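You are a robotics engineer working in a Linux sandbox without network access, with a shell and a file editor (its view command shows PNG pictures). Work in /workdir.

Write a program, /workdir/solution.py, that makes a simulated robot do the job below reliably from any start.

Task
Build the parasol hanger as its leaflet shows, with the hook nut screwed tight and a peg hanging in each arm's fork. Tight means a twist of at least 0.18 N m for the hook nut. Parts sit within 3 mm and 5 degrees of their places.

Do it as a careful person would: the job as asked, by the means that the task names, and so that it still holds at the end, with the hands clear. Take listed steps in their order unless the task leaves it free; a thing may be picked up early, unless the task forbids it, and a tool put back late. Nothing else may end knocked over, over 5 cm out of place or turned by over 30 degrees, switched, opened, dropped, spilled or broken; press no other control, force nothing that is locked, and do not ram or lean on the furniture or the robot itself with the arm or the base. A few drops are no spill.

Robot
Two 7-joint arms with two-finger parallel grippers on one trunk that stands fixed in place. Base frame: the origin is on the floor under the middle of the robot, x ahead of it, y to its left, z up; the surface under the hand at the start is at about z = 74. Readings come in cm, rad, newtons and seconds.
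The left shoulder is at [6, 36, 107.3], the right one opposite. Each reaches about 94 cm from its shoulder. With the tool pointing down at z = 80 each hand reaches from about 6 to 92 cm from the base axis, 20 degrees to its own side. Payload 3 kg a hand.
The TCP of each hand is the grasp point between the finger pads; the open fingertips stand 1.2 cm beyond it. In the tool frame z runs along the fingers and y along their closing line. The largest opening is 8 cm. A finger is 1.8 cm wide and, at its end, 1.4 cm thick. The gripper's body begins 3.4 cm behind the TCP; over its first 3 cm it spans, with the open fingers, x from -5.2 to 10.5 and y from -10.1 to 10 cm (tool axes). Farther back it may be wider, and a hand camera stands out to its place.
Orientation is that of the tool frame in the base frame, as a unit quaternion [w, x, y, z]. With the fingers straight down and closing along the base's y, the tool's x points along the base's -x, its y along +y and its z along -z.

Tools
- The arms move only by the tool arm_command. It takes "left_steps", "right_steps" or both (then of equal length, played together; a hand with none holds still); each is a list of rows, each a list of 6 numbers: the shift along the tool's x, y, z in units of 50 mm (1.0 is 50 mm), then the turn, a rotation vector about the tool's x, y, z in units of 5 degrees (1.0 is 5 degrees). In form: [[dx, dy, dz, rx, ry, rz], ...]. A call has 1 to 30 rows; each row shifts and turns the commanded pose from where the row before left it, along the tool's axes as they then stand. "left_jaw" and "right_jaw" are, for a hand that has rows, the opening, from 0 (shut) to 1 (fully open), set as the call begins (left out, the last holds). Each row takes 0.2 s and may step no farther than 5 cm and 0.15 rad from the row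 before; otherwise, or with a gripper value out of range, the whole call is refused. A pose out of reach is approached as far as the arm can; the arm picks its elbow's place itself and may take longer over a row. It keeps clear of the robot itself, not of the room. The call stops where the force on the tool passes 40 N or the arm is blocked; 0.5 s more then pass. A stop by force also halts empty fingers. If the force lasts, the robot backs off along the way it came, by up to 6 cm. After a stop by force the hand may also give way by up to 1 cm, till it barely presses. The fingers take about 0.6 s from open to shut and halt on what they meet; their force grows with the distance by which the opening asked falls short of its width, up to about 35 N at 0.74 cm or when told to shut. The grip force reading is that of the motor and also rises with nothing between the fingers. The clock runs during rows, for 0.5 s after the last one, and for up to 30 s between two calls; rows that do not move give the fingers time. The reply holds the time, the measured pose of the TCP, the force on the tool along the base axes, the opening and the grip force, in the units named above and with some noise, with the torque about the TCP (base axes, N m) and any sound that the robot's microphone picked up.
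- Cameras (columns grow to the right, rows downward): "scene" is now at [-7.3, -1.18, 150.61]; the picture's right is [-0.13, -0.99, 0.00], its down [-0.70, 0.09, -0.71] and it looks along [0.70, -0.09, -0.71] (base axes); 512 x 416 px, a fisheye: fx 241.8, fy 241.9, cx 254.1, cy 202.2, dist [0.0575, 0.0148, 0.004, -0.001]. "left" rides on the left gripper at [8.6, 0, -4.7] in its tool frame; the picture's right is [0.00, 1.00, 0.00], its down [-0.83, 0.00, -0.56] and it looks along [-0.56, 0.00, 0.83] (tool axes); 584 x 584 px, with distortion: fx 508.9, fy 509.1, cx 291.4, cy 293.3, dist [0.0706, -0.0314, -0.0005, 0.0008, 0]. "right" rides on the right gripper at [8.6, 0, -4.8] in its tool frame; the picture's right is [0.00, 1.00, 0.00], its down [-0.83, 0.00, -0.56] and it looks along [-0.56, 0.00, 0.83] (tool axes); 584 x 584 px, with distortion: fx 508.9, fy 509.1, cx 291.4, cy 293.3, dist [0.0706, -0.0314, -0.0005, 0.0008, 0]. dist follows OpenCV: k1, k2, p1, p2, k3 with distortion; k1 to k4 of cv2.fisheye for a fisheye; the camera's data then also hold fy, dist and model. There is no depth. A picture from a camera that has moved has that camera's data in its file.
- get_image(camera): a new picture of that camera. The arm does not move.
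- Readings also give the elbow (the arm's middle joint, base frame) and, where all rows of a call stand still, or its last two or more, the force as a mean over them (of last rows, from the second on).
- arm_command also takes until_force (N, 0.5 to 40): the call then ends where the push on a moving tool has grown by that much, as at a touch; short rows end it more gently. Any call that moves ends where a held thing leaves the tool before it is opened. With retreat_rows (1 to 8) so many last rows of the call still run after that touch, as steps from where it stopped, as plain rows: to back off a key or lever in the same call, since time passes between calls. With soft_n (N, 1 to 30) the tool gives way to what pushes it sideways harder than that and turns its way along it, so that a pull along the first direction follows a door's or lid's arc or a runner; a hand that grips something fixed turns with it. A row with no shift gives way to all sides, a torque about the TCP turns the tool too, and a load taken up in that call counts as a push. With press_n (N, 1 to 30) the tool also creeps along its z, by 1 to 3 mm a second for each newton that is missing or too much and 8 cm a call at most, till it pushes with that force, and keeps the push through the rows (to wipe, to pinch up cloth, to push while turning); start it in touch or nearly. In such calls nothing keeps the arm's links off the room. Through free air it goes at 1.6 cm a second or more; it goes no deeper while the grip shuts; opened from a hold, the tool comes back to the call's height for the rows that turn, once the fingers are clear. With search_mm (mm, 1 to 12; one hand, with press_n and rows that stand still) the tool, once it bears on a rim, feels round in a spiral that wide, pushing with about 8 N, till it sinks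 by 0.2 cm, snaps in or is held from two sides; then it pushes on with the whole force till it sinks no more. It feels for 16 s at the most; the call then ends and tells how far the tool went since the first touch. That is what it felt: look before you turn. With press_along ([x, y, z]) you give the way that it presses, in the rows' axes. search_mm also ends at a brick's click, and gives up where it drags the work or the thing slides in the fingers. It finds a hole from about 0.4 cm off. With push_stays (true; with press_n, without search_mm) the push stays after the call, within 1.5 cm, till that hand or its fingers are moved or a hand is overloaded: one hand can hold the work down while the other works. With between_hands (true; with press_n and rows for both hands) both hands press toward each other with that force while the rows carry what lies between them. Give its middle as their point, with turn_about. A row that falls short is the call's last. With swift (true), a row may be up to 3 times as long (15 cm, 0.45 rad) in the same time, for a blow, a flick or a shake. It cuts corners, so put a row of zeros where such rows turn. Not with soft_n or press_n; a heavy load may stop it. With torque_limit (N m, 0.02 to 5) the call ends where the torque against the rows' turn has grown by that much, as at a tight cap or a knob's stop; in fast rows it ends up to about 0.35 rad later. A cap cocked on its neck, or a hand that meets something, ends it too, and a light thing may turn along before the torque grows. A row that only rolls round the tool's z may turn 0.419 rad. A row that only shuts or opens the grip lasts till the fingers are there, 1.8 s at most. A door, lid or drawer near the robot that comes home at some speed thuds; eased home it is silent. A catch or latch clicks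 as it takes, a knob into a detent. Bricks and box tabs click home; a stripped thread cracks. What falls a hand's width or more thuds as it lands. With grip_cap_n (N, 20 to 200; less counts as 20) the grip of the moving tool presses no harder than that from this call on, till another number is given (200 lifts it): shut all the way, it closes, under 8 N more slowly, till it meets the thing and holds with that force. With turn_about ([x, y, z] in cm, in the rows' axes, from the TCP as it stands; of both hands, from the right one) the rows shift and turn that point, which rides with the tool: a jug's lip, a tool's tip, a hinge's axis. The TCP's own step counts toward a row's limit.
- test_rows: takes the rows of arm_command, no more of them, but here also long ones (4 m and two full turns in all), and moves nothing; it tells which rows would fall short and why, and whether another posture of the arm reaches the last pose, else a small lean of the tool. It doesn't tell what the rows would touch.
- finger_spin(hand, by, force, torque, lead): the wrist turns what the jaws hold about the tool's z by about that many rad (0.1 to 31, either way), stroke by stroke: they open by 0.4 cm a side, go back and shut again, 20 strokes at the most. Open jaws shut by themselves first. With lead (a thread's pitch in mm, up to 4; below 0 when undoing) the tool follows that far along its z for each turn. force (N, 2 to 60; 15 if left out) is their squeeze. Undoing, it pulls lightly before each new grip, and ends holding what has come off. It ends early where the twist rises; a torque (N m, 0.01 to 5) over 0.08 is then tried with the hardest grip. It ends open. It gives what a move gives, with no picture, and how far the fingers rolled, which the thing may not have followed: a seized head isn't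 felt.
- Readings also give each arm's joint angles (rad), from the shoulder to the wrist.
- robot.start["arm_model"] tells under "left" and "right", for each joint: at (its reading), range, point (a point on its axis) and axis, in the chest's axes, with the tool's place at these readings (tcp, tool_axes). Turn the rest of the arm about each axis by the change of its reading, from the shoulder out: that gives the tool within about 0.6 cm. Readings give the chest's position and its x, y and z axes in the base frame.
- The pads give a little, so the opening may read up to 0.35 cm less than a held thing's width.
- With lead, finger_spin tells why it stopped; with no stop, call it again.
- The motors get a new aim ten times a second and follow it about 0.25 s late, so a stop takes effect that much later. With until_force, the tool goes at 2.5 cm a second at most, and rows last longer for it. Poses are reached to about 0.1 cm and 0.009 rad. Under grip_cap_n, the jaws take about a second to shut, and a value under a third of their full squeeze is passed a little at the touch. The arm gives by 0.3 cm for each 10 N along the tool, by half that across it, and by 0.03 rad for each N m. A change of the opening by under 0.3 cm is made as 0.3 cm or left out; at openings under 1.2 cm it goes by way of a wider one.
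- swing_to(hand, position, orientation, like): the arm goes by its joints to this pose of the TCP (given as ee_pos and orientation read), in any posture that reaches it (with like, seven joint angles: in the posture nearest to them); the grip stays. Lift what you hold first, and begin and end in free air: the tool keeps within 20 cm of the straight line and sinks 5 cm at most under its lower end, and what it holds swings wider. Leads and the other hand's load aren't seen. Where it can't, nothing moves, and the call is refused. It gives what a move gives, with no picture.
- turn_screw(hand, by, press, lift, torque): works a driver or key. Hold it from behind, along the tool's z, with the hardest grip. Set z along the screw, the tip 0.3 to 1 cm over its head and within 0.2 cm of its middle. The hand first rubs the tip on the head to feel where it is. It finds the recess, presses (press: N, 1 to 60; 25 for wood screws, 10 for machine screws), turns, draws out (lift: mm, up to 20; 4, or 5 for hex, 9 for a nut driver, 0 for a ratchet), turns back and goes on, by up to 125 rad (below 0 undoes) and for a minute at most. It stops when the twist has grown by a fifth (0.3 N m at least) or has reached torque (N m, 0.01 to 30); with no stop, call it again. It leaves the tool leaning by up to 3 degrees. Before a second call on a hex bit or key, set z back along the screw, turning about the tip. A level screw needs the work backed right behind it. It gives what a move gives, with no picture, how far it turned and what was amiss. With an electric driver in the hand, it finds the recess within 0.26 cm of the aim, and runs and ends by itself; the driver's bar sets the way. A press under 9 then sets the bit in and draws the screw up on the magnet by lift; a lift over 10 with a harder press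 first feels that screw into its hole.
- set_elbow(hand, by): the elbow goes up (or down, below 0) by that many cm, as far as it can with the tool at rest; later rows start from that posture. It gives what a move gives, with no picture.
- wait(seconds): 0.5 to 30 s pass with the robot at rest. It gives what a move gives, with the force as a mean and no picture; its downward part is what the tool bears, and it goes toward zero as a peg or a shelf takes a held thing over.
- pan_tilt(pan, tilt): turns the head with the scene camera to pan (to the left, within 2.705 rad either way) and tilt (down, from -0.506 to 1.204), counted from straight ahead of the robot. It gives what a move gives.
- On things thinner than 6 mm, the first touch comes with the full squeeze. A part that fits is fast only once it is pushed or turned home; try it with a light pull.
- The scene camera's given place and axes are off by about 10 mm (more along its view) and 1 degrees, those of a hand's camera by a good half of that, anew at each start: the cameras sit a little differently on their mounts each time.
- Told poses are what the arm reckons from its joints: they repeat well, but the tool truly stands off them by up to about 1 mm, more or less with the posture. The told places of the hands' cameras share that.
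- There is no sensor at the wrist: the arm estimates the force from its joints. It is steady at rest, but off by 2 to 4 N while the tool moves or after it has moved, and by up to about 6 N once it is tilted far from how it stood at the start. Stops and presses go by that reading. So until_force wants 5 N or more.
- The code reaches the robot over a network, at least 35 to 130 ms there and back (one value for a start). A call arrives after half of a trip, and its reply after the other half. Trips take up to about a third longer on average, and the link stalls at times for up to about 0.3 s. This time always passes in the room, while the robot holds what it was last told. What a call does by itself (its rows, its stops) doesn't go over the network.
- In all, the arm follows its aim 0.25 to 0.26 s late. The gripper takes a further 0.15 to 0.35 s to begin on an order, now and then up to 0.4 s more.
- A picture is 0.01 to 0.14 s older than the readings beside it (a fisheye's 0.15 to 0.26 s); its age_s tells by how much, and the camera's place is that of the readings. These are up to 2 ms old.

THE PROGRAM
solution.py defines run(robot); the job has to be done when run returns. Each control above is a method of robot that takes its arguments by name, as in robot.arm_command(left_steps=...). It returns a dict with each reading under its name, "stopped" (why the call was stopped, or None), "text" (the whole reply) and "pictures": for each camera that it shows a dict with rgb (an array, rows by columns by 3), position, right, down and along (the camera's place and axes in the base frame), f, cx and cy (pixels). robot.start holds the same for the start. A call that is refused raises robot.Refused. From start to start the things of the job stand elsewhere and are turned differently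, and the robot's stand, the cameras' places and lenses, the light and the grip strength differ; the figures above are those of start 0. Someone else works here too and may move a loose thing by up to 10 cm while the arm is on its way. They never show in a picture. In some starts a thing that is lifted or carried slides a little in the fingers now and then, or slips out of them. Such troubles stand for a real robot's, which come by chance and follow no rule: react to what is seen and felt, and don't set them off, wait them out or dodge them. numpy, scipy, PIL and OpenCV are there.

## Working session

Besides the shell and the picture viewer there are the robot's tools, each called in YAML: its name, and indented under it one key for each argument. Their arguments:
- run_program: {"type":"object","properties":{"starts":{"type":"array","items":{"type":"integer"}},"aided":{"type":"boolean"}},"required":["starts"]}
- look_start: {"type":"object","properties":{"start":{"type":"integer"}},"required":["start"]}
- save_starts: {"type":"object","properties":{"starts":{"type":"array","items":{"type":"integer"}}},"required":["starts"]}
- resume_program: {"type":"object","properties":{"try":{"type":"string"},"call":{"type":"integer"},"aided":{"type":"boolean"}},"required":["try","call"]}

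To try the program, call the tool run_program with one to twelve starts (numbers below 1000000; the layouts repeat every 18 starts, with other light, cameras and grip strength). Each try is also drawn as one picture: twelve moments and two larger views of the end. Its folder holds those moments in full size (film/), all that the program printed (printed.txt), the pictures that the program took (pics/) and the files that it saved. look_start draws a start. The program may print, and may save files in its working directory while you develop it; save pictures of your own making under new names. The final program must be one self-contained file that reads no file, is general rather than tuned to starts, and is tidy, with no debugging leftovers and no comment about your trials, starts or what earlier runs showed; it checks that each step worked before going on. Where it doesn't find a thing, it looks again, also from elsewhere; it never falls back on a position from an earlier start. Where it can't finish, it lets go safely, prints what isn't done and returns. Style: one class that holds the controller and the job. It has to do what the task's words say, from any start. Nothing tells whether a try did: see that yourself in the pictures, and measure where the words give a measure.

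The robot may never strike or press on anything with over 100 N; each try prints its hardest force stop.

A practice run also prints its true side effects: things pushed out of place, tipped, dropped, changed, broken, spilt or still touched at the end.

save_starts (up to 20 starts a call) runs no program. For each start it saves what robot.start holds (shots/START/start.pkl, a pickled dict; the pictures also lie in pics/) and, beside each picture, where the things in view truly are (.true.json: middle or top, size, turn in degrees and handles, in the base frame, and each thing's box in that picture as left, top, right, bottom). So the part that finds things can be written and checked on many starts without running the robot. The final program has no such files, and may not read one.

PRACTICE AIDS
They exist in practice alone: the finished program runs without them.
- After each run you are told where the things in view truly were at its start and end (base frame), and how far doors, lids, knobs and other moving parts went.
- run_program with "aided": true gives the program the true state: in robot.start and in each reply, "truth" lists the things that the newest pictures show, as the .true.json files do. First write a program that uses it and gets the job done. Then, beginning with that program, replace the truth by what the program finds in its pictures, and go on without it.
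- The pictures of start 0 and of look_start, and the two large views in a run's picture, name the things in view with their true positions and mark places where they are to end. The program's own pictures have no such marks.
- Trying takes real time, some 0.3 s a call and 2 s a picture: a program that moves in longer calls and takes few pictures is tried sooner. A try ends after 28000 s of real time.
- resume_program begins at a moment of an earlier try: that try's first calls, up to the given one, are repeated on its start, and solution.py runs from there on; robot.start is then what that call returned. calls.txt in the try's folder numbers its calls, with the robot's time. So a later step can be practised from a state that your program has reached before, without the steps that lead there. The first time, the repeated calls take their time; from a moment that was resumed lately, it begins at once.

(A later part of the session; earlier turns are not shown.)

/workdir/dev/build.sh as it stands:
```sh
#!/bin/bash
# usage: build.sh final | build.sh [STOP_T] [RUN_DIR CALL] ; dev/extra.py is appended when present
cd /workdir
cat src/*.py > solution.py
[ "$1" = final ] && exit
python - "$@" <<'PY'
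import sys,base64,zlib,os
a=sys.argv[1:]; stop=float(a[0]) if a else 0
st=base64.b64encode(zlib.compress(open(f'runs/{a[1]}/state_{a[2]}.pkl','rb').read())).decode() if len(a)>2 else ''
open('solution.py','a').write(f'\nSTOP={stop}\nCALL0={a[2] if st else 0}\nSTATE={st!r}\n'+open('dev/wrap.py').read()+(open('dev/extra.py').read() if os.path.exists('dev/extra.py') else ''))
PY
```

```bash
cd /workdir && sed -n 1,420p src/60_builder.py
```

```text
# ---------------------------------------------------------------- the controller and the job

STEPS = ("post", "hub", "arm", "disc", "nut", "peg")    # the leaflet's order
SURVEY = ((44, 42, 0), (80, 42, 180), (80, 14, 180), (61, 14, -90), (44, 14, 0))    # x, y to the hand's side, heading
SURVEY_SHIFTS = ((0, 0), (-4, -5), (2, 6), (-9, 2))
SURVEY_HEIGHT = 52
LIFT = [shift(z=3.5), shift(z=7)]
HOVER = shift(z=1)
EXIT_LENGTHS = (1, 2, 4, 6, 8, 10.5, 13, 16, 19, 22.5, 26)
SLANTS = [unit(Z + 0.7 * direction) for direction in level(45)]    # ways out from under something
EMPTY = 0.2    # fingers that shut to less than this hold nothing
NUT_TWIST = 0.45    # N m: well above what counts as tight, and well below what turns the foot
NUT_LEAD = 0.0625    # for each half turn
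NUT_LAG = 10    # degrees by which the fingers run ahead of a nut that resists
SETBACK = 4    # what each earlier failure adds to the cost of a plan
RESCUES = 4    # tries at parts that cannot be lifted out of the hanger's way, before it is built over them
PATIENCE = 30    # rounds of work without a newly seated part before the job is given up


def camera_pose(picture):
    return frame(picture["position"], np.column_stack([picture["right"], picture["down"], picture["along"]]))


def overhead(x, y, z, angle):
    """The pose of a camera that looks straight down."""
    return frame((x, y, z), turn(Z, angle)[:3, :3] @ np.column_stack([Y, X, -Z]))


def agrees(result, thing):
    """Whether a fit shows a thing about where it is thought to be."""
    return (result.support > thing.kind.proof and apart(result.pose, thing.pose)[0] < 1.5
            and angle_between(result.pose[:3, 2], thing.pose[:3, 2]) < 15)


def refutes(result, thing):
    """Whether a fit shows that a thing is not where the camera would have to see it."""
    return result.count > 100 and result.support < 0.6 * thing.kind.proof


class HangerBuilder:
    """Keeps a model of the table, plans each part's way to its seat and moves the two arms."""

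    def __init__(self, robot):
        self.robot = robot
        self.kinds = make_kinds()
        self.things = []
        self.numbers = iter(range(10 ** 6))
        self.goal = np.eye(4)    # the end of the latest route
        self.failed = []    # the ends of the routes after which something went wrong
        self.used_spots = []
        self.missed = []    # where things lay that the fingers missed
        self.surveys = 0
        self.cleared = 0    # the survey after which the way was last cleared
        self.rescues = 0
        self.bumped = False    # whether a hand has met something since the last survey
        self.table = 74.0
        self.bare = self.off_holders = np.zeros(GROUND.shape[:2])
        start = robot.start
        chest = frame(start["chest position"], np.transpose(start["chest axes"]))
        self.hands = []
        for name, side in (("left", 1), ("right", -1)):
            limb = make_limb(start["arm_model"][name], chest)
            mount = inv(limb.tool) @ camera_pose(start["pictures"][name])
            self.hands.append(Record(name=name, side=side, limb=limb, told=mount, mount=mount, held=None, aim=np.eye(4),
                                     rest=shift(28, 50 * side, 116) @ turn(Y, 180)))
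        self.read(start)

    # ------------------------------------------------------------ moving

    def read(self, reply):
        """Takes in the readings, and what stopped the call.

        A hand's aim is its commanded pose, which the hand follows but for a little sticking.
        """
        self.stop = reply.get("stopped") or ""
        for hand in self.hands:
            w, *xyz = reply[hand.name + "_orientation"]
            hand.pose = frame(reply[hand.name + "_ee_pos"], Rotation.from_quat([*xyz, w]).as_matrix())
            hand.joints = np.array(reply[hand.name + "_joint angles"])
            hand.width = reply[hand.name + "_gripper_width"]
            if self.stop or not close(hand.aim, hand.pose, 2, 8):
                hand.aim = hand.pose
            if hand.held:
                hand.held.pose = hand.pose @ inv(hand.grip.pose)
        for hand in self.hands:
            if hand.held and hand.width < EMPTY:
                thing, hand.held = hand.held, None
                self.lose(thing, f"slipped out of the {hand.name} hand")
            if hand.held and hand.width < hand.grip.width - 0.45:
                hand.grip.width = hand.width
                raise RuntimeError(f"the {hand.held.kind.name} is slipping in the {hand.name} hand")

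    def lose(self, thing, how):
        thing.lost = True
        raise RuntimeError(f"the {thing.kind.name} {how}")

    def bump(self, hand, when):
        self.bumped = True
        raise RuntimeError(f"the {hand.name} arm was stopped {when}")

    def follow(self, hand, poses, **options):
        """Goes through tool poses, a row for each, and tells whether the hand got to the last."""
        rows = []
        for pose in poses:
            step = inv(hand.aim) @ pose
            row = np.round([*(step[:3, 3] / 5), *(np.degrees(rotvec_of(step)) / 5)], 3)
            hand.aim = hand.aim @ shift(*(5 * row[:3])) @ twist(np.radians(5 * row[3:]))
            rows.append(row.tolist())
        self.read(self.robot.arm_command(**{hand.name + "_steps": rows}, **options))
        return not self.stop and close(hand.pose, poses[-1], 0.6, 3)

    def move(self, hand, goal, step=4.0, **options):
        """Goes straight to a tool pose, by rows of about that step, and tells whether the hand got there."""
        distance, angle = apart(hand.aim, goal)
        count = min(int(max(distance / step, angle / 7)) + 1, 30)
        return self.follow(hand, [blend(hand.aim, goal, (k + 1) / count) for k in range(count)], **options)

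    def set_jaws(self, hand, opening):
        self.move(hand, hand.aim, **{hand.name + "_jaw": opening / 8})

    def swing(self, hand, joints):
        """Takes an arm's joints straight to those angles.

        The robot finds a way of its own for each call, so the calls are kept short. Rows stand in for
        a call that it refuses.
        """
        count = int(np.max(np.abs(joints - hand.joints) / ([0.8] * 6 + [0.7 if hand.held else 4]))) + 1
        for line in np.split(np.linspace(hand.joints, joints, 30 * count + 1)[1:], count):
            tools = forward(hand.limb, line)[0]
            *xyz, w = Rotation.from_matrix(tools[-1, :3, :3]).as_quat()
            try:
                reply = self.robot.swing_to(hand=hand.name, position=list(tools[-1, :3, 3]), orientation=[w, *xyz],
                                            like=list(line[-1]))
            except self.robot.Refused:
                arrived = self.follow(hand, tools, until_force=15)
            else:
                hand.aim = tools[-1]
                self.read(reply)
                arrived = not self.stop
            if not arrived:
                self.bump(hand, "on its way")

    def scene(self, without=(), extra=(), holder=HOLDER_HEIGHT):
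        """The points that a hand has to keep clear of."""
        points = [apply(thing.pose, thing.kind.model.skin) for thing in self.things
                  if (thing.seat or not thing.lost) and not any(thing is other for other in without)]
        return Record(tree=cKDTree(np.vstack([[(0, 0, 0)], *points, *extra])), table=self.table,
                      off_holders=self.off_holders, holder=holder)

    def surroundings(self, hand, thing, holder=HOLDER_HEIGHT):
        """The scene for a hand that handles a thing, with the other hand in it."""
        other = self.other(hand)
        return self.scene([thing], [apply(other.pose, hand_points(other.width))], holder)

    def exits(self, hand, scene, load, pose, joints, slants=()):
        """A tool pose and those clear of it, straight up, back along the fingers or on slants, with their postures."""
        def room(tool):
            return min(tool_room(scene, tool, hand.width),
                       scene.tree.query(apply(tool, load), distance_upper_bound=3)[0].min() - 0.5)

        least, ends = min(room(pose) - 0.05, 0), [(0, pose, joints)]
        for direction in [Z, *slants] + ([-pose[:3, 2]] if pose[2, 2] > -0.995 else []):
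            tools = list(takewhile(lambda tool: room(tool) > least,
                                   (shift(*(length * direction)) @ pose for length in EXIT_LENGTHS)))
            if len(tools) > 2:
                angles, reached = solve_joints(hand.limb, np.array(tools[2::2]), [joints] * len(tools[2::2]), 20)
                ends += compress(zip(EXIT_LENGTHS[2::2], tools[2::2], angles), np.cumprod(reached))
        return ends

    def route(self, hand, goal, margin, slants=()):
        """The shortest route to a tool pose that keeps a margin: a straight way out, a swing and a straight way in."""
        scene = self.surroundings(hand, hand.held)
        load = apply(inv(hand.grip.pose), hand.held.kind.model.skin[::2]) if hand.held else np.array([(0, 0, -2)])
        outs = self.exits(hand, scene, load, hand.pose, hand.joints, slants)
        for swings in ((0,), (-0.8, -1.6), (0.8, 1.6)):
            (posture,), (cost,) = postures(hand.limb, [goal], swings)
            pairs = product(outs, self.exits(hand, scene, load, goal, posture) if np.isfinite(cost) else [])
            for (_, out, first), (_, into, last) in sorted(pairs, key=lambda pair: pair[0][0] + pair[1][0]):
                if swing_room(scene, hand.limb, first, last, hand.width, load, margin) > margin:
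                    return out, into, last
        return None

    def travel(self, hand, goal):
        """Takes a hand and its load to a tool pose, clear of everything; by way of the open air if it has to."""
        self.goal, route = goal, self.route(hand, goal, 2)
        if not route:
            open_air = shift(45, 25 * hand.side, self.table + 45) @ turn(Y, 180)
            self.take_route(hand, open_air, self.route(hand, open_air, 2) or self.route(hand, open_air, 0.5)
                            or self.route(hand, open_air, 0.5, SLANTS))
        self.take_route(hand, goal, route or self.route(hand, goal, 2) or self.route(hand, goal, 0.8))

    def take_route(self, hand, goal, route):
        """Follows a route, the last of it slowly and with a stop at any touch."""
        if not route:
            raise RuntimeError(f"no clear route for the {hand.name} hand")
        out, into, joints = route
        if apart(hand.pose, out)[0] > 1 and not self.move(hand, out):
            self.bump(hand, "as it drew back")
        self.swing(hand, joints)
        length = apart(into, goal)[0]
        if (length > 5 and not self.move(hand, blend(goal, into, 4 / length), 2.5)
                or length > 1 and not self.move(hand, goal, 0.5, until_force=10)):
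            self.move(hand, into)
            self.bump(hand, "on its way in")

    def other(self, hand):
        return self.hands[hand is self.hands[0]]

    def park(self, hand):
        if apart(hand.pose, hand.rest)[0] > 2:
            self.travel(hand, hand.rest)

    # ------------------------------------------------------------ seeing

    def look(self, hand):
        """A view from a hand's camera, taken once the arm is at rest."""
        self.read(self.robot.wait(seconds=0.5))
        picture = self.robot.get_image(camera=hand.name)["pictures"][hand.name]
        hand.pose = camera_pose(picture) @ inv(hand.told)
        camera = hand.pose @ hand.mount
        view = make_view(picture, camera, [(finger_model(each.width), inv(camera) @ each.pose)
                                           for each in self.hands if each is hand or each.held])
        view.hand, view.tool = hand, hand.pose
        return view

    def look_down(self, hand, x, y, angles, height=SURVEY_HEIGHT):
        """A view from above a place, at the first of those headings that the arm can take."""
        self.park(self.other(hand))
        tools = [overhead(x, y, self.table + height, angle) @ inv(hand.mount) for angle in angles]
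        for tool, cost in zip(tools, postures(hand.limb, tools)[1]):
            if np.isfinite(cost):
                self.travel(hand, tool)
                return [self.look(hand)]
        return []

    def remount(self, hand, mount, views):
        hand.mount = mount
        for view in views:
            if view.hand is hand:
                view.camera, view.hidden = view.tool @ mount, [(model, inv(mount)) for model, _ in view.hidden]

    def survey(self):
        """Views of the whole table, each time from other places."""
        dx, dy = SURVEY_SHIFTS[self.surveys % len(SURVEY_SHIFTS)]
        self.surveys, self.bumped = self.surveys + 1, False
        for hand in self.hands:
            self.set_jaws(hand, 8)
        return [view for hand in self.hands for x, y, angle in SURVEY
                for view in self.look_down(hand, x + dx, (y + dy) * hand.side - 3,
                                           [angle * hand.side + k for k in (0, 45, -45)])]

    def calibrate(self):
        """Surveys the table and finds how the cameras truly sit: by the finger pads, then by the foot."""
        views = self.survey()
        foot = self.kinds["foot"]
        guesses = search(views, foot, foot.rests, 1, self.table, [], 0.25)
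        if not guesses:
            raise RuntimeError("the foot is nowhere to be seen")
        x, y, _ = guesses[0][:3, 3]
        for hand in self.hands[::-1]:
            views += self.look_down(hand, x - 4, y + 4 * hand.side, [90 * hand.side, 0], 42)
            self.set_jaws(hand, 4)
            view = self.look(hand)
            view.camera, view.hidden = hand.told, []
            self.remount(hand, inv(pad_offset(view, hand.width).pose) @ hand.told, views)
            self.set_jaws(hand, 8)
        sightings = []
        for view in views:
            if angle_between(guesses[0][:3, 3] - view.camera[:3, 3], view.camera[:3, 2]) < 32:
                result = fit([view], foot.model, guesses[0], (1.5, 1.5, 1, 0.5, 0.5, 5), reach=24)
                if result.support > 0.4:
                    sightings.append((view, apply(inv(view.camera), result.pose[:3, 3]), result.covariance[:3, :3]))

        def mounts(state):
            return {hand.name: twist(rotvec, (PAD_CORNER[0], 0, PAD_CORNER[2])) @ hand.mount
                    for hand, rotvec in zip(self.hands, state[3:].reshape(2, 3))}

        def misfit(state):
            mount = mounts(state)
            return np.concatenate([state[3:] / 0.01] + [
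                np.linalg.cholesky(inv(spread + 0.04 ** 2 * np.eye(3))).T
                @ (apply(view.tool @ mount[view.hand.name], seen) - state[:3])
                for view, seen, spread in sightings])

        state = least_squares(misfit, np.r_[guesses[0][:3, 3], np.zeros(6)], loss="soft_l1", f_scale=2).x
        for hand, mount in zip(self.hands, mounts(state).values()):
            self.remount(hand, mount, views)
        self.table = state[2]
        return views

    def of_kind(self, name, seated=None):
        return [thing for thing in self.things if thing.kind.name == name and seated in (None, thing.seat is not None)]

    def grounded(self, kind, pose, way=-Z):
        """A measured pose, slid along a way onto the table if it comes nearer to it than any holder would let it."""
        gap = apply(pose, kind.model.corners)[:, 2].min() - self.table
        return shift(*(-gap * way / min(way[2], -0.5))) @ pose if gap < 0.42 else pose

    def missing(self, kind):
        return kind.count - len(self.of_kind(kind.name))

    def new_thing(self, kind, pose, seat=None):
        return Record(kind=kind, pose=self.grounded(kind, pose), seat=seat, lost=False, misses=0,
                      number=next(self.numbers))

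    def seen(self, thing, views, play=180):
        """Whether views show a thing where it is thought to be, turned by less than that play (degrees)."""
        results = (self.measure(thing, view, (0.4, 0.4, 0.4, 2, 2, 4))
                   for view in best_views(views, apply(thing.pose, thing.kind.model.middle), 4))
        return any(result.count > 30 and agrees(result, thing) and apart(result.pose, thing.pose)[1] < play
                   for result in results)

    def find_foot(self, foot, views):
        """Follows the foot, with all that stands on it, to where views show it."""
        for pose in search(views, foot.kind, foot.kind.rests, 1, self.table, []):
            self.put(foot, min((pose @ turn(Z, angle) for angle in (0, 90, 180, 270)),
                               key=lambda twin: apart(twin, foot.pose)[1]))
            foot.lost = False

    def check_hanger(self, views):
        """Marks as lost the parts that have left their seats, and no others."""
        for name in STEPS:
            for thing in self.of_kind(name, True):
                thing.lost = (thing.seat.parent.lost
                              or (thing.lost or name in ("arm", "peg")) and not self.seen(thing, views))

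    def take_stock(self, views):
        """Checks the hanger against views of the table and finds all loose things anew.

        A part that is missed in its seat stays on the list until it turns up elsewhere. It counts as
        lost, but for every third time: what is nowhere else may be in its seat after all.
        """
        self.things = [thing for thing in self.things if thing.seat or thing.kind.name not in STEPS]
        for foot in self.of_kind("foot"):
            self.find_foot(foot, views)
        self.check_hanger(views)
        missed = [thing for thing in self.things if thing.lost]
        self.things = [thing for thing in self.things if not thing.lost]
        for kind in self.kinds.values():
            for rests in (kind.rests, kind.fallen):
                count = self.missing(kind)
                if count and kind.name == "leaflet":
                    poses = [find_leaflet(views, kind.model, self.table)]
                else:
                    poses = search(views, kind, rests, count, self.table, self.things) if count and rests else []
                self.things += [self.new_thing(kind, pose) for pose in poses if pose is not None]
        self.bare = bare_ground(views, self.table, self.things)
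        self.off_holders = holder_distance(self.bare, self.table, self.things)
        for thing in missed:
            if self.missing(thing.kind):
                self.things.append(thing)
                thing.misses += 1
                thing.lost = thing.misses % 3 > 0
        for name in self.wanting()[:1]:
            self.find_strays(self.kinds[name], views)

    def find_strays(self, kind, views):
        """Looks harder for missing parts: in the free seats, into which they may have fallen, then by fainter signs."""
        for seat in self.seats(kind):
            thing = self.new_thing(kind, seat.parent.pose @ seat.offset, seat)
            free = all(seat.key != other.seat.key for other in self.of_kind(kind.name, True))
            if self.missing(kind) and free and self.seen(thing, views, 20):
                self.things.append(thing)
        if self.missing(kind) and not self.of_kind(kind.name, False):
            poses = search(views, kind, kind.rests + kind.fallen, 1, self.table, self.things, 0.6)
            self.things += [self.new_thing(kind, pose) for pose in poses]

    def models(self, without):
        return [(thing.kind.model, thing.pose) for thing in self.things if thing is not without and not thing.lost]

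    def put(self, thing, pose):
        """Notes a thing's new pose, and those of the parts that sit in it."""
        thing.pose = pose
        for part in self.things:
            if part.seat and part.seat.parent is thing:
                self.put(part, pose @ part.seat.offset)

    def measure(self, thing, view, spread, twins=()):
        """Fits a thing in a view, from where it is thought to be and from look-alike poses."""
        model, others = thing.kind.model, self.models(thing)
        expected = fit([view], model, thing.pose, spread, others, reach=14)
        expected.merit += 0.6
        best = best_of([expected] + [fit([view], model, guess, spread, others) for twin in [np.eye(4), *twins]
                                     for guess in alignments(view, model, thing.pose @ twin, others, 1.5)])
        if best.support > 1.3 * thing.kind.proof:
            return best
        guesses = [best.pose] + [thing.pose @ turn(Z, angle) for angle in thing.kind.spins]
        return best_of([best] + [fit([view], model, guess, spread, others, reach=14) for guess in guesses])

    def measure_lying(self, thing, view):
        """Fits a thing that is about to be lifted: freely, and also held level, for a dim face can feign a tilt."""
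        kind, others = thing.kind, self.models(thing)
        free = self.measure(thing, view, kind.spread, kind.twins)
        return best_of([free] + [fit([view], kind.model, levelled(kind, pose), (1, 1, 0.5, 0.5, 0.5, 10), others, 14)
                                 for pose in (thing.pose, free.pose)])

    def measure_offered(self, giver, view):
        """Fits the thing that the other hand holds out, which may have swung in its fingers."""
        twins = [giver.grip.pose @ turn(Y, angle) @ inv(giver.grip.pose) for angle in (-45, -30, -15, 15, 30, 45)]
        return self.measure(giver.held, view, giver.held.kind.spread, twins)

    def track(self, parent, view):
        """Follows a part of the hanger as it gives a little, in a view that may hide much of it."""
        result = self.measure(parent, view, (0.3, 0.3, 0.1, 1, 1, 2))
        if refutes(result, parent):
            self.lose(parent, "is not where it was")
        if result.count > 60 and result.support > parent.kind.proof and close(result.pose, parent.pose, 0.6, 5):
            self.put(parent, result.pose)

    def measure_load(self, hand, view):
        """Finds how the held thing lies between the fingers, where it may have slid, swung or rolled.

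        Returns the fit that it goes by, which is that of the expected pose where no other one convinces.
        """
        thing, grip, others = hand.held, hand.grip, self.models(hand.held)

        def fits(guesses):
            return [fit([view], thing.kind.model, guess, (0.3, 0.07, 0.3, 1, 6, 2), others, 18, hand.pose,
                        grip.pose[:3, 3]) for guess in guesses]
```

```bash
cd /workdir && sed -n 420,760p src/60_builder.py
```

```text
        def swung(angles):
            return [hand.pose @ shift(dx, 0, dz) @ turn(Y, sign * angle) @ inv(grip.pose)
                    for (dx, dz), angle, sign in product(((0, 0), (-0.5, 0.3), (0.5, 0.3)), angles, (1, -1))
                    if angle or sign > 0]

        expected, *results = fits(swung((0, 6, 14, 24, 36)) + [hand.pose @ inv(grip.entry)])
        least = thing.kind.proof if expected.count >= 100 else 0.7
        if expected.count >= 100 and all(result.support < 1.3 * least or result.count < 100
                                         for result in [expected, *results]):
            far = fits(swung((48, 60, 72, 84)) + [thing.pose @ turn(Z, angle) for angle in (-40, -25, -12, 12, 25, 40)])
            results += [result for result in far if result.support > expected.support + 0.15]
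        least = min(least, expected.support + 0.15) if refutes(expected, thing) else least
        results = [result for result in [expected, *results] if result.count >= 100 and result.support > least]
        if not results:
            return expected
        best = best_of(results)
        thing.pose, grip.pose = best.pose, inv(best.pose) @ hand.pose
        return best

    # ------------------------------------------------------------ planning

    def loose(self):
        return [thing for thing in self.things if thing.kind.name in STEPS and thing.seat is None]

    def seats(self, kind):
        """The free seats of a kind, each once for every pose in which the part may sit there."""
        taken = [thing.seat.key for thing in self.of_kind(kind.name, True)]
        return [Record(parent=parent, key=(parent.number, index), offset=offset, aside=kind.aside, cost=0.0,
                       axis=parent.pose[:3, 3], home=False, tries=0,
                       way=[offsets[0] @ step @ inv(offsets[0]) for step in kind.way])
                for parent in self.of_kind(kind.parent) for index, offsets in enumerate(kind.seats)
                if (parent.number, index) not in taken for offset in offsets]

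    def spots(self, thing, attitude, height=0.0):
        """Seats on the bare table for a thing in that attitude: near the hanger, but out of everything's way."""
        axis = self.of_kind("foot")[0].pose[:2, 3]
        model, points = thing.kind.model, self.scene([thing]).tree.data
        corners = apply(attitude, model.corners)
        centred = shift(*-apply(attitude, model.middle)[:2], height - corners[:, 2].min()) @ attitude
        regions = cv2.connectedComponents(np.uint8(self.bare > 1.5))[1]
        clear = np.minimum(self.bare * (regions == regions[cells_under(axis[None])]), distance_map(points))
        clear *= np.all([GROUND[..., 0] > 23]
                        + [norm(GROUND - hand.rest[:2, 3], axis=2) > 24 for hand in self.hands], axis=0)
        elbow_room = distance_map(points[(points[:, 2] > self.table + 4) | (np.ptp(corners[:, 2]) > 4)])
        options = []
        for cell, angle in product(GROUND[::9, ::9][clear[::9, ::9] > 3], range(0, 360, 45)):
            skin = apply(shift(*cell) @ turn(Z, angle) @ centred, model.skin[::5])
            if clear[cells_under(skin)].min() > 3 and norm(skin[:, :2] - axis, axis=1).min() > 23:
                cost = norm(cell - (axis[0] - 18, axis[1])) / 10 + max(12 - elbow_room[cells_under(skin)].min(), 0) / 2
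                cost += sum(norm(cell - spot) < 8 for number, spot in self.used_spots if number == thing.number)
                options.append(Record(parent=Record(kind=None, pose=shift(*cell, self.table)), key=None,
                                      offset=turn(Z, angle) @ centred, way=LIFT, aside=0, cost=cost))
        return sorted(options, key=lambda option: option.cost)[:160:3]

    def stations(self, seat, grip):
        """The tool's poses at a seat and along its way."""
        poses = [seat.parent.pose @ offset @ seat.offset @ grip.pose for offset in [np.eye(4), *seat.way]]
        return poses + [shift(*(-seat.aside * unit(poses[-1][:2, 0]))) @ poses[-1]] if seat.aside else poses

    def setbacks(self, tool):
        """What it costs to try again from a tool pose with the fingers as they stood when something went wrong."""
        return SETBACK * sum(apart(tool, other)[0] < 1.5 and abs(tool[:3, 1] @ other[:3, 1]) > 0.94
                             for other in self.failed)

    def picks(self, thing, grips, extra=(), without=(), holder=HOLDER_HEIGHT):
        """The hands and grips that can lift a thing past everything and the extra points, cheapest first."""
        if covered(thing, [other for other in self.loose() if other is not thing]):
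            return []
        scene, skin = self.scene([thing, *without], extra, holder), thing.kind.model.skin[::3]
        least = min(scene.tree.query(apply(thing.pose, skin))[0].min() - 0.15, 0.3)
        grips = [grip for grip in grips if self.setbacks(LIFT[-1] @ thing.pose @ grip.entry) < 3 * SETBACK]
        grips = [grip for grip in grips if tool_room(scene, thing.pose @ grip.entry, grip.opening) > 0
                 and least < scene.tree.query(apply(thing.pose @ grip.entry @ inv(grip.pose), skin),
                                              distance_upper_bound=1)[0].min()]
        ways = [backed_off([offset @ thing.pose @ grip.entry for offset in [np.eye(4), *LIFT]]) for grip in grips]
        doubts = [self.setbacks(way[-3]) + 2 * SETBACK * meets_holder(scene, way[0], grip.opening)
                  for grip, way in zip(grips, ways)]
        picks = [Record(thing=thing, hand=hand, grip=grip, doubt=doubt, cost=grip.cost + doubt + cost, passing=None)
                 for hand in self.hands if grips
                 for grip, doubt, cost in zip(grips, doubts,
                                              way_costs(scene, hand.limb, ways, [grip.opening for grip in grips]))]
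        return sorted((pick for pick in picks if np.isfinite(pick.cost)), key=lambda pick: pick.cost)

    def carrying_picks(self, thing):
        """Any ways to lift a thing: with skewed grips if there is no good one, and with bolder ones if there is none.

        Grips that have failed again and again, or that come down on a holder, are left out while there are others.
        """
        grips = thing.kind.grips + carrying_grips(thing)
        picks = self.picks(thing, grips)
        if not picks or picks[0].cost > 6:
            picks += self.picks(thing, carrying_grips(thing, SKEWS[1:]))
        if not picks:
            grips += carrying_grips(thing, ASIDES)
            picks = self.picks(thing, [Record(**{**vars(grip), "cost": grip.cost + 10}) for grip in grips],
                               holder=HOLDER_BASE)
        least = min((pick.doubt for pick in picks), default=0)
        return sorted((pick for pick in picks if pick.doubt <= least + SETBACK), key=lambda pick: pick.cost)

    def slides(self, thing):
        """The shifts along the table that take a thing into the open past everything, the best first."""
        points, skin = self.scene([thing]).tree.data, apply(thing.pose, thing.kind.model.skin[::3])
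        floor = np.minimum(distance_map(points[points[:, 2] < self.table + 4]), self.off_holders)
        room = np.min([norm(GROUND - self.of_kind("foot")[0].pose[:2, 3], axis=2) - 15,
                       distance_map(points), floor + 4], axis=0)
        room, gains = np.minimum(room, 9), []
        for direction, length in product(level(20), (4, 8, 12)):
            gaps = [floor[cells_under(skin + step * direction)].min() for step in range(length + 1)]
            gain = np.mean(room[cells_under(skin + length * direction)] - room[cells_under(skin)]) - length / 20
            if gain > 0.5 and min(gaps) >= min(gaps[0], 0.6) and gaps[-1] > 0.6:
                gains.append((gain, length * direction))
        return [slide for _, slide in sorted(gains, key=lambda pair: -pair[0])]

    def touches(self, thing, scene):
        """The hands and tool poses in which the shut fingertips can bear on a thing, cheapest first."""
        skin, tools, costs = apply(thing.pose, thing.kind.model.skin), [], []
        for point, yaw, roll, lean in product(tops(skin), range(0, 360, 15), (0, -20, 20),
                                             (0, -20, 20, 36, 52, 70, 85)):
            tool = turn(Z, yaw) @ turn(X, roll) @ turn(Y, 180 + lean)
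            tips = apply(tool, finger_points(0))
            tips = tips[tips[:, 2] < tips[:, 2].min() + 0.25]
            tool = shift(*(point - (*tips[:, :2].mean(axis=0), tips[:, 2].min()))) @ tool
            if tool_room(scene, tool, 0) > 0:
                tools.append(tool)
                costs.append(abs(roll) / 10 + norm(point - skin.mean(axis=0)) / 2 + self.setbacks(HOVER @ tool))
        ways = [backed_off([tool, HOVER @ tool]) for tool in tools]
        touches = [Record(hand=hand, tool=tool, cost=cost) for hand in self.hands if tools
                   for tool, cost in zip(tools, costs + way_costs(scene, hand.limb, ways, [0] * len(ways)))
                   if np.isfinite(cost)]
        return sorted(touches, key=lambda touch: touch.cost)

    def dragging_plan(self, thing):
        """A touch and a slide by which a thing on the table can be dragged into the open, or None."""
        scene = self.scene([thing], holder=HOLDER_BASE)
        in_holder = self.off_holders[cells_under(apply(thing.pose, [thing.kind.model.middle]))] == 0
        touches = [] if in_holder else self.touches(thing, scene)[:60]
        for slide, hand in product(self.slides(thing), self.hands):
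            options = [touch for touch in touches if touch.hand is hand]
            ways = [[shift(*(share * slide)) @ touch.tool for share in np.linspace(0, 1, 7)] for touch in options]
            if ways:
                ways = [backed_off(way + [HOVER @ way[-1]]) for way in ways]
                costs = [touch.cost for touch in options] + way_costs(scene, hand.limb, ways, [0] * len(ways))
                if np.isfinite(costs.min()):
                    return options[costs.argmin()], slide
        return None

    def trapped(self, thing):
        """Whether the parts that go in before a loose thing will make it hard to lift."""
        pose, ghosts = self.of_kind("foot")[0].pose, []
        for name in STEPS[:min(STEPS.index(thing.kind.name) + (thing.kind.name == "arm"), 3)]:
            kind = self.kinds[name]
            ghosts += [apply(pose @ offsets[0], kind.model.skin) for offsets in kind.seats]
            pose = pose @ kind.seats[0][0]
        distance = norm(thing.pose[:2, 3] - pose[:2, 3])
        if not ghosts or distance > 45:
            return False
        gone = [other for other in self.of_kind("peg")
                if other.kind is thing.kind and norm(other.pose[:2, 3] - pose[:2, 3]) > distance]
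        picks = self.picks(thing, thing.kind.grips if thing.pose[2, 2] > 0.8 else carrying_grips(thing), ghosts, gone)
        return not picks or picks[0].cost > (8 if thing.kind.name == "peg" else 3.5)

    def placing(self, thing, hand, grip, seats):
        """The costs of the seats for a thing that is held in this way."""
        ways = [backed_off(self.stations(seat, grip)) for seat in seats]
        if thing.kind.name == "nut" and seats[0].key:
            ways = [[turn(Z, -angle, seat.parent.pose[:3, 3]) @ way[0]
                     for angle in (90, 140, 190, 140, 90, 45, 0, -10)] + way
                    for seat, way in zip(seats, ways)]
        costs = [seat.cost + self.setbacks(way[-3]) for seat, way in zip(seats, ways)]
        return costs + way_costs(self.scene([thing]), hand.limb, ways, [grip.opening] * len(ways))

    def direct_plan(self, picks, seats):
        """The cheapest of the picks that leads to one of the seats with the same hand, with that seat."""
        best, known = Record(cost=np.inf), {}
        for pick in sorted(picks, key=lambda pick: pick.cost):
            if pick.cost > best.cost - 0.2 or not seats or len(known) * len(seats) > 3000:
                break
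            key = (pick.hand.name, id(pick.grip))
            if key not in known:
                known[key] = self.placing(pick.thing, pick.hand, pick.grip, seats)
            costs = pick.cost + known[key]
            if costs.min() < best.cost:
                best = Record(**{**vars(pick), "cost": costs.min()}, seat=seats[costs.argmin()])
        return best if np.isfinite(best.cost) else None

    def passing_plan(self, picks, seats):
        """A way to bring a thing to one of the seats by passing it from hand to hand."""
        if not picks or not seats:
            return None
        thing, places = picks[0].thing, []
        for hand, grip in product(self.hands, thing.kind.grips):
            if any(pick.hand is not hand for pick in picks):
                costs = self.placing(thing, hand, grip, seats)
                places.append(Record(hand=hand, grip=grip, cost=grip.cost + costs.min(), seat=seats[costs.argmin()]))
        for pick, place in sorted(product(picks[:40], places), key=lambda pair: pair[0].cost + pair[1].cost):
            if pick.hand is not place.hand and np.isfinite(place.cost):
                place.meeting = self.meeting(pick, place, self.scene([thing]))
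                if place.meeting is not None:
                    return Record(**{**vars(pick), "passing": place}, seat=place.seat)
        return None

    def meeting(self, giver, taker, scene):
        """The pose in the air at which one hand can take a part from the other, or None."""
        skin = apply(giver.grip.pose, hand_points(giver.grip.opening))
        if min(hand_room(apply(inv(taker.grip.pose @ shift(z=-back)), skin), taker.grip.opening)
               for back in (0, 3, 6)) < 0.7:
            return None
        first, second = giver.grip.pose[:3, 2], taker.grip.pose[:3, 2]
        across = unit(second - first) * giver.hand.side
        ahead = unit(first + second + 0.01 * giver.grip.pose[:3, 0])
        level_frame = inv(frame(giver.grip.pose[:3, 3], np.column_stack([np.cross(ahead, across), across, -ahead])))
        poses = [shift(x, y, self.table + z) @ turn(Y, -roll) @ level_frame
                 for x, y, z, roll in product((36, 44, 52), (-10, 0, 10), (14, 22, 30, 38), (0, 30, 60))]
        costs = np.array([0.1 * pose[2, 3] + self.setbacks(pose @ giver.grip.pose)
                          + self.setbacks(pose @ taker.grip.pose @ shift(z=-7)) for pose in poses])
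        for side in (giver, taker):
            ways = [[pose @ side.grip.pose @ shift(z=-back) for back in (0, 7, 14)] for pose in poses]
            costs += way_costs(scene, side.hand.limb, ways, [side.grip.opening] * len(ways))
        return poses[costs.argmin()] if np.isfinite(costs.min()) else None

    # ------------------------------------------------------------ handling

    def grasp(self, hand, thing, grip, offset):
        """Measures a thing, which may be in the other hand, from an offset before it, goes in and takes hold."""
        kind, giver = thing.kind, self.other(hand)
        self.set_jaws(hand, grip.opening)
        self.travel(hand, offset @ thing.pose @ grip.entry)
        view = self.look(hand)
        result = self.measure_offered(giver, view) if giver.held else self.measure_lying(thing, view)
        if result.support < kind.proof * (0.5 if giver.held and close(result.pose, thing.pose, 1, 10) else 1):
            self.lose(thing, "is not where it was")
        planned = thing.pose @ grip.entry
        thing.pose = self.grounded(kind, result.pose, unit(apply(result.pose, kind.model.middle) - view.camera[:3, 3]))
        if giver.held:
            giver.grip.pose = inv(thing.pose) @ giver.pose
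        goal = thing.pose @ grip.entry
        if (not close(planned, goal, 1.5, 10)
                or tool_room(self.surroundings(hand, thing, HOLDER_BASE), goal, grip.opening) < -0.3):
            raise RuntimeError(f"the {kind.name} needs another grip than was planned")
        self.move(hand, blend(goal, offset @ goal, 0.6))
        self.move(hand, goal, 0.5, until_force=8)
        if close(hand.pose, goal, 0.4, 3):
            self.set_jaws(hand, 0)
            if not self.stop and -0.42 < hand.width - grip.width < 0.32:
                hand.held, hand.grip, thing.lost = thing, Record(**vars(grip)), False
                return
            self.set_jaws(hand, grip.opening)
        self.move(hand, offset @ goal, 2.5)
        self.missed.append(thing.pose)
        self.lose(thing, "was missed by the fingers")

    def release(self, hand, offset):
        hand.held = None
        self.set_jaws(hand, hand.grip.opening)
        self.move(hand, offset @ hand.aim, 2.5)

    def fetch(self, plan, seats):
        """Lifts a thing as planned and returns the hand that is to take it to one of the seats."""
        self.park(self.other(plan.hand))
        self.grasp(plan.hand, plan.thing, plan.grip, LIFT[-1])
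        self.move(plan.hand, LIFT[-1] @ plan.hand.aim, 1.5)
        return self.hand_over(plan.hand, seats) if plan.passing else plan.hand

    def hand_over(self, hand, seats):
        """Passes the held thing to the other hand, in a grip that suits one of the seats."""
        thing, other = hand.held, self.other(hand)
        for _ in range(4):
            plan = hand.held and self.passing_plan([Record(thing=thing, hand=hand, grip=hand.grip, cost=0)], seats)
            if not plan:
                break
            taker = plan.passing
            self.park(other)
            self.travel(hand, taker.meeting @ hand.grip.pose)
            self.measure_load(hand, self.look(hand))
            if close(thing.pose, taker.meeting, 1, 6):
                self.attempt(self.grasp, other, thing, taker.grip, shift(*(-7 * (thing.pose @ taker.grip.pose)[:3, 2])))
            if other.held:
                self.release(hand, shift(*(-7 * hand.pose[:3, 2])))
                self.park(hand)
                return other
        raise RuntimeError(f"the {thing.kind.name} cannot be passed to the other hand")

    def line_up(self, hand, seats):
        """Brings the held part before one of the seats, measures the two there and returns that seat."""
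        thing = hand.held
        for _ in range(3):
            costs = self.placing(thing, hand, hand.grip, seats)
            if not np.isfinite(costs.min()):
                break
            seat = seats[costs.argmin()]
            self.travel(hand, self.stations(seat, hand.grip)[-1])
            view = self.look(hand)
            load = self.measure_load(hand, view)
            if seat.parent.kind:
                if refutes(load, thing):
                    break
                result = self.measure(seat.parent, view, (0.5, 0.5, 0.2, 1.5, 1.5, 3))
                if result.support < seat.parent.kind.proof:
                    self.lose(seat.parent, "is not where it was")
                self.put(seat.parent, result.pose)
                seat.axis = result.pose[:3, 3]
            if close(hand.pose, self.stations(seat, hand.grip)[-1], *((0.8, 5) if seat.key else (1.5, 10))):
                return seat
        raise RuntimeError(f"the {thing.kind.name} is held so that it cannot be put in")

    def misplacement(self, thing, seat):
        """How far a part's nose lies off a seat, sideways and upward, and by how many degrees the part is turned."""
        home = seat.parent.pose @ seat.offset
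        offset = apply(thing.pose, thing.kind.nose) - apply(home, thing.kind.nose)
        return norm(offset[:2]), offset[2], apart(thing.pose, home)[1]

    def caught(self, hand, seat):
        """Whether a new picture shows the held part's nose inside a seat."""
        view = self.look(hand)
        load = self.measure_load(hand, view)
        self.track(seat.parent, view)
        limits = (0.5, seat.way[0][2, 3] + 0.35, 9)
        return not refutes(load, hand.held) and np.all(np.less(self.misplacement(hand.held, seat), limits))

    def feel(self, hand):
        """Feels for the opening under the held part, and pushes the part into it."""
        self.follow(hand, [hand.aim] * 3, press_n=12, search_mm=4, press_along=(-hand.aim[2, :3]).tolist())
        hand.aim = hand.pose

    def insert(self, hand, seats):
        """Puts the held part into one of the seats; where it snags, draws it back and aims a little the other way."""
        thing = hand.held
        for _ in range(4):
            seat = self.line_up(hand, seats)
            _, *way = self.stations(seat, hand.grip)
            for station in way[-2::-1]:
                if not self.move(hand, station, 0.4, until_force=8):
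                    break
            caught = self.caught(hand, seat)
            if not caught and thing.kind.name not in ("arm", "peg"):    # these would swing round in the fingers
                self.feel(hand)
                caught = self.caught(hand, seat)
            if caught:
                thing.seat = seat
                return self.finish(hand)
```

```bash
cd /workdir && sed -n 760,1030p src/60_builder.py
```

```text
                return self.finish(hand)
            miss = apply(inv(seat.parent.pose) @ thing.pose, thing.kind.nose) - apply(seat.offset, thing.kind.nose)
            seat.way = seat.way[:1] + [shift(*np.clip(-0.3 * miss[:2], -0.1, 0.1)) @ offset for offset in seat.way[1:]]
            for station in way[1:]:
                self.move(hand, station, 0.5)
        raise RuntimeError(f"the {thing.kind.name} does not go in")

    def push_home(self, hand):
        """Takes the held part the rest of the way into its seat."""
        thing, seat = hand.held, hand.held.seat
        if thing.kind.name == "peg":
            self.move(hand, self.stations(seat, hand.grip)[1], 0.2, until_force=8)
        self.move(hand, shift(z=-self.misplacement(thing, seat)[1] - thing.kind.push) @ hand.pose, 0.25, until_force=8)
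        if thing.kind.name != "peg" and self.misplacement(thing, seat)[1] > 0.3:
            self.feel(hand)

    def tighten(self, hand):
        """Screws the held nut down, half a turn at a stroke, until its twist stops the hand twice running."""
        nut, seat = hand.held, hand.held.seat
        self.move(hand, shift(z=-0.2) @ hand.aim, 0.1, until_force=7)
        hand.held, hand.grip.opening = None, 5.2
        start, axis, stops = hand.aim, nut.pose[:3, 3], 0

        def turned():
            return (heading(start[:3, 1]) - heading(hand.pose[:3, 1]) + 90) % 360 - 90

        def arc(last):
            angles = np.linspace(turned(), last, int(abs(last - turned()) / (2 if stops else 6.1)) + 2)[1:31]
            return [shift(z=-NUT_LEAD * angle / 180) @ turn(Z, -angle, axis) @ start for angle in angles]

        for _ in range(20):
            begun = turned()
            self.follow(hand, arc(180), torque_limit=NUT_TWIST)
            stops = stops + 1 if "torque" in self.stop else 0
            reached = turned() - NUT_LAG * (stops > 0)
            seat.offset = seat.offset @ turn(Z, begun - reached)
            nut.pose = seat.parent.pose @ seat.offset
            self.set_jaws(hand, hand.grip.opening)
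            if stops == 2:
                return
            if not stops:
                start = shift(*(seat.axis - start[:3, 3])[:2], -NUT_LEAD) @ turn(Z, 180 - reached, start[:3, 3]) @ start
                reached, axis = 0, seat.axis
            back = arc(reached)
            self.follow(hand, back)
            if not close(hand.pose, back[-1], 0.2, 2):
                hand.aim = hand.pose
                self.move(hand, back[-1])
            self.set_jaws(hand, 0)
            if abs(hand.width - hand.grip.width) > 0.4:
                break
        self.release(hand, LIFT[-1])
        raise RuntimeError("the nut does not come tight")

    def finish(self, hand):
        """Drives the held part, which has entered its seat, home, lets go of it and checks how it sits."""
        thing, seat = hand.held, hand.held.seat
        if thing.kind.name == "nut":
            self.tighten(hand)
        else:
            self.push_home(hand)
        self.release(hand, shift(z=5))
        view = self.look(hand)
        self.track(seat.parent, view)
        self.confirm(thing, view)
        sideways, upward, angle = self.misplacement(thing, seat)
        seat.home = max(sideways, upward) < thing.kind.play[0] and angle < thing.kind.play[1]
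        if thing.kind.name == "nut":
            seat.offset = shift(*seat.offset[:3, 3]) @ turn(Z, heading((inv(seat.parent.pose) @ thing.pose)[:3, 0]))

    def confirm(self, thing, view):
        """Checks that a part which the hand has just left has stayed."""
        result = self.measure(thing, view, (0.3, 0.3, 0.3, 3, 3, 8))
        if not agrees(result, thing):
            self.lose(thing, "did not stay where it was put")
        self.put(thing, self.grounded(thing.kind, result.pose))

    def set_down(self, hand, spots):
        """Lowers the held thing onto one of the spots, lets go of it and checks that it stays."""
        thing, seat = hand.held, self.line_up(hand, spots)
        home = self.stations(seat, hand.grip)[0]
        self.move(hand, shift(z=1.5) @ home, 0.5, until_force=8)
        self.move(hand, shift(z=-0.1) @ home, 0.15, until_force=6)
        self.release(hand, LIFT[-1])
        self.used_spots.append((thing.number, seat.parent.pose[:2, 3]))
        self.confirm(thing, self.look(hand))

    def put_aside(self, hand):
        """Sets the held thing down on a bare spot: upright if it can, else lying, else just as it is held."""
        thing, grip = hand.held, hand.grip
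        if thing.seat:
            return self.release(hand, shift(z=5))
        self.park(self.other(hand))
        hanging = turn(Y, 180) @ inv(grip.pose)
        choices = [(np.eye(4), 0)] + [(way.pose, 0) for way in thing.kind.rests + thing.kind.fallen]
        for pose, height in choices + [(hanging, max(apply(hanging, thing.kind.model.corners)[:, 2].min() + 1.4, 0))]:
            spots = self.spots(thing, pose, height)
            if spots and np.isfinite(self.placing(thing, hand, grip, spots).min()):
                return self.set_down(hand, spots)
        raise RuntimeError(f"there is no place to put the {thing.kind.name} down")

    def let_go(self, hand):
        """Lowers the held thing where it is until it touches, and lets go of it."""
        height = apply(hand.held.pose, hand.held.kind.model.corners)[:, 2].min() - self.table
        self.move(hand, shift(z=-height) @ hand.aim, 0.5, until_force=6)
        self.release(hand, LIFT[-1])

    def drag(self, thing):
        """Slides a thing into the open under the shut fingertips, and tells whether there was a way to."""
        plan = self.dragging_plan(thing)
        if plan:
            touch, slide = plan
            self.park(self.other(touch.hand))
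            self.set_jaws(touch.hand, 0)
            self.travel(touch.hand, HOVER @ touch.tool)
            thing.lost = True
            self.move(touch.hand, shift(z=-0.7) @ touch.tool, 0.1, until_force=6)
            self.move(touch.hand, shift(*slide) @ touch.hand.aim, 0.5, until_force=15)
            self.move(touch.hand, HOVER @ HOVER @ touch.hand.aim, 1)
            self.park(touch.hand)
        return bool(plan)

    # ------------------------------------------------------------ the job

    def restage(self, picks):
        """Moves a thing by one of the picks to a bare spot, upright if it can, and tells whether it did."""
        if not picks:
            return False
        thing, grip = picks[0].thing, picks[0].grip
        for attitude in (np.eye(4), thing.pose, thing.pose @ grip.entry @ inv(grip.pose)):
            spots = self.spots(thing, attitude)
            plan = self.direct_plan(picks, spots) or self.passing_plan(picks, spots)
            if plan:
                self.set_down(self.fetch(plan, spots), spots)
                return True
        return False

    def make_room(self, things):
        """Moves one of some things to a bare spot, or else a loose neighbour, and tells whether it did."""
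        wanted = cKDTree(np.vstack([apply(thing.pose, thing.kind.model.skin) for thing in things]))
        gaps = [(wanted.query(apply(thing.pose, thing.kind.model.skin))[0].min(), thing) for thing in self.loose()
                if thing.kind.name != "post" or things[0] is thing]
        return any(self.restage(self.carrying_picks(thing))
                   for gap, thing in sorted(gaps, key=lambda pair: pair[0]) if gap < 10)

    def clear_way(self):
        """Moves aside the parts that the growing hanger would trap, and returns those that it could not lift."""
        waiting, left = [thing for thing in self.loose() if self.trapped(thing)], []
        for _ in range(len(waiting) + 3):
            options = [picks for picks in map(self.carrying_picks, waiting) if picks]
            if options:
                picks = min(options, key=lambda picks: picks[0].cost)
                waiting = [thing for thing in waiting if thing is not picks[0].thing]
                if not self.restage(picks):
                    left.append(picks[0].thing)
            elif not waiting or not self.make_room(waiting):
                break
        return left + waiting

    def rescue(self, thing):
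        """Drags a part into the open before the hanger traps it; where it cannot, has the part looked for anew."""
        self.rescues += 1
        if not self.drag(thing):
            self.lose(thing, "cannot be got out of the hanger's way")

    def add(self, name):
        """Puts in one more part of a kind, or moves it or a neighbour so that this can be done."""
        kind, things = self.kinds[name], self.of_kind(name, False)
        seats = self.seats(kind)
        for seat in seats:
            seat.cost = sum(max(25 - apart(seat.parent.pose @ seat.offset, thing.pose)[0], 0) for thing in things) / 10
        plan = self.direct_plan([pick for thing in things for pick in self.picks(thing, kind.grips)], seats)
        for thing in things:
            if not plan and (thing.pose[2, 2] < 0.8 or name == "post"):
                plan = self.passing_plan(self.carrying_picks(thing), seats)
        if plan:
            self.insert(self.fetch(plan, seats), seats)
        elif not self.make_room(things) and not any(map(self.drag, things)):
            self.failed = []
            self.lose(things[0], "cannot be taken where it seems to lie")

    def advance(self, name):
        """Goes on with one of the leaflet's steps, once no loose part is in the growing hanger's way."""
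        if name in ("post", "hub") or name == "arm" and self.cleared < self.surveys:
            left = self.clear_way()
            if left and name != "post" and self.rescues < RESCUES:
                return self.rescue(left[self.rescues % len(left)])
            self.cleared = self.surveys
        self.add(name)

    def settle(self, thing):
        """Takes hold again of a part that is in its seat but not home."""
        thing.seat.tries += 1
        plan = self.direct_plan(self.picks(thing, thing.kind.grips), [thing.seat])
        if not plan:
            raise RuntimeError(f"the {thing.kind.name} cannot be taken hold of again")
        self.park(self.other(plan.hand))
        self.grasp(plan.hand, thing, plan.grip, LIFT[-1])
        self.finish(plan.hand)

    def wanting(self):
        """The kinds of parts that are not all in yet, in the leaflet's order."""
        return [name for name in STEPS if len(self.of_kind(name, True)) < self.kinds[name].count]

    def inspect(self):
        """Looks the finished hanger over and tells whether every part is still in its seat."""
        x, y, _ = self.of_kind("foot")[0].pose[:3, 3]
        self.check_hanger([view for hand in self.hands for dx in (-9, 9)
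                           for view in self.look_down(hand, x + dx, y + 9 * hand.side, [0, 90 * hand.side, 180])])
        return not any(thing.lost for thing in self.things)

    def work(self):
        """Does what is most urgent and tells whether the job is done."""
        self.read(self.robot.wait(seconds=0.5))
        wanting, laden = self.wanting(), [hand for hand in self.hands if hand.held]
        proud = [thing for thing in self.things if thing.seat and not thing.seat.home and thing.seat.tries < 2]
        awkward = [thing for thing in self.loose() if sum(apart(thing.pose, pose)[0] < 3 for pose in self.missed) > 2]
        if laden:
            self.put_aside(laden[0])
        elif not self.of_kind("foot"):
            self.take_stock(self.calibrate())
        elif self.bumped or any(thing.lost for thing in self.things):
            self.take_stock(self.survey())
        elif proud:
            self.settle(proud[0])
        elif awkward:
            self.missed = []
            self.drag(awkward[0])
        elif not wanting:
            return self.inspect()
        elif not self.of_kind(wanting[0], False):
            self.take_stock(self.survey())
        else:
            self.advance(wanting[0])
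        return False

    def attempt(self, action, *arguments):
        """Returns what an action returns; a mishap is reported and noted, so that the next plan differs."""
        try:
            return action(*arguments)
        except (RuntimeError, ValueError, self.robot.Refused) as mishap:
            print(f"Mishap: {mishap}")
            self.failed.append(self.goal)

    def build(self):
        """Works until the hanger is built or no headway is made, and leaves the hands empty and clear."""
        most, idle = 0, 0
        while idle < PATIENCE and not self.attempt(self.work):
            seated = sum(thing.seat is not None for thing in self.things)
            most, idle = max(most, seated), 0 if seated > most else idle + 1
        for hand, action in product(self.hands, (self.put_aside, self.put_aside, self.let_go)):
            if hand.held:
                self.attempt(action, hand)
        for hand in self.hands:
            self.attempt(self.park, hand)
        for name in STEPS:
            home = sum(thing.seat.home and not thing.lost for thing in self.of_kind(name, True))
            if home < self.kinds[name].count:
                print(f"Not done: {home} of {self.kinds[name].count} of the part '{name}' known to be home")


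def run(robot):
    HangerBuilder(robot).build()
```

```bash
cd /workdir && dev/build.sh final && python -c "import solution" && md5sum solution.py
```

```text
3a7b4f6ef58c95da34d2a21539cc559a  solution.py
```

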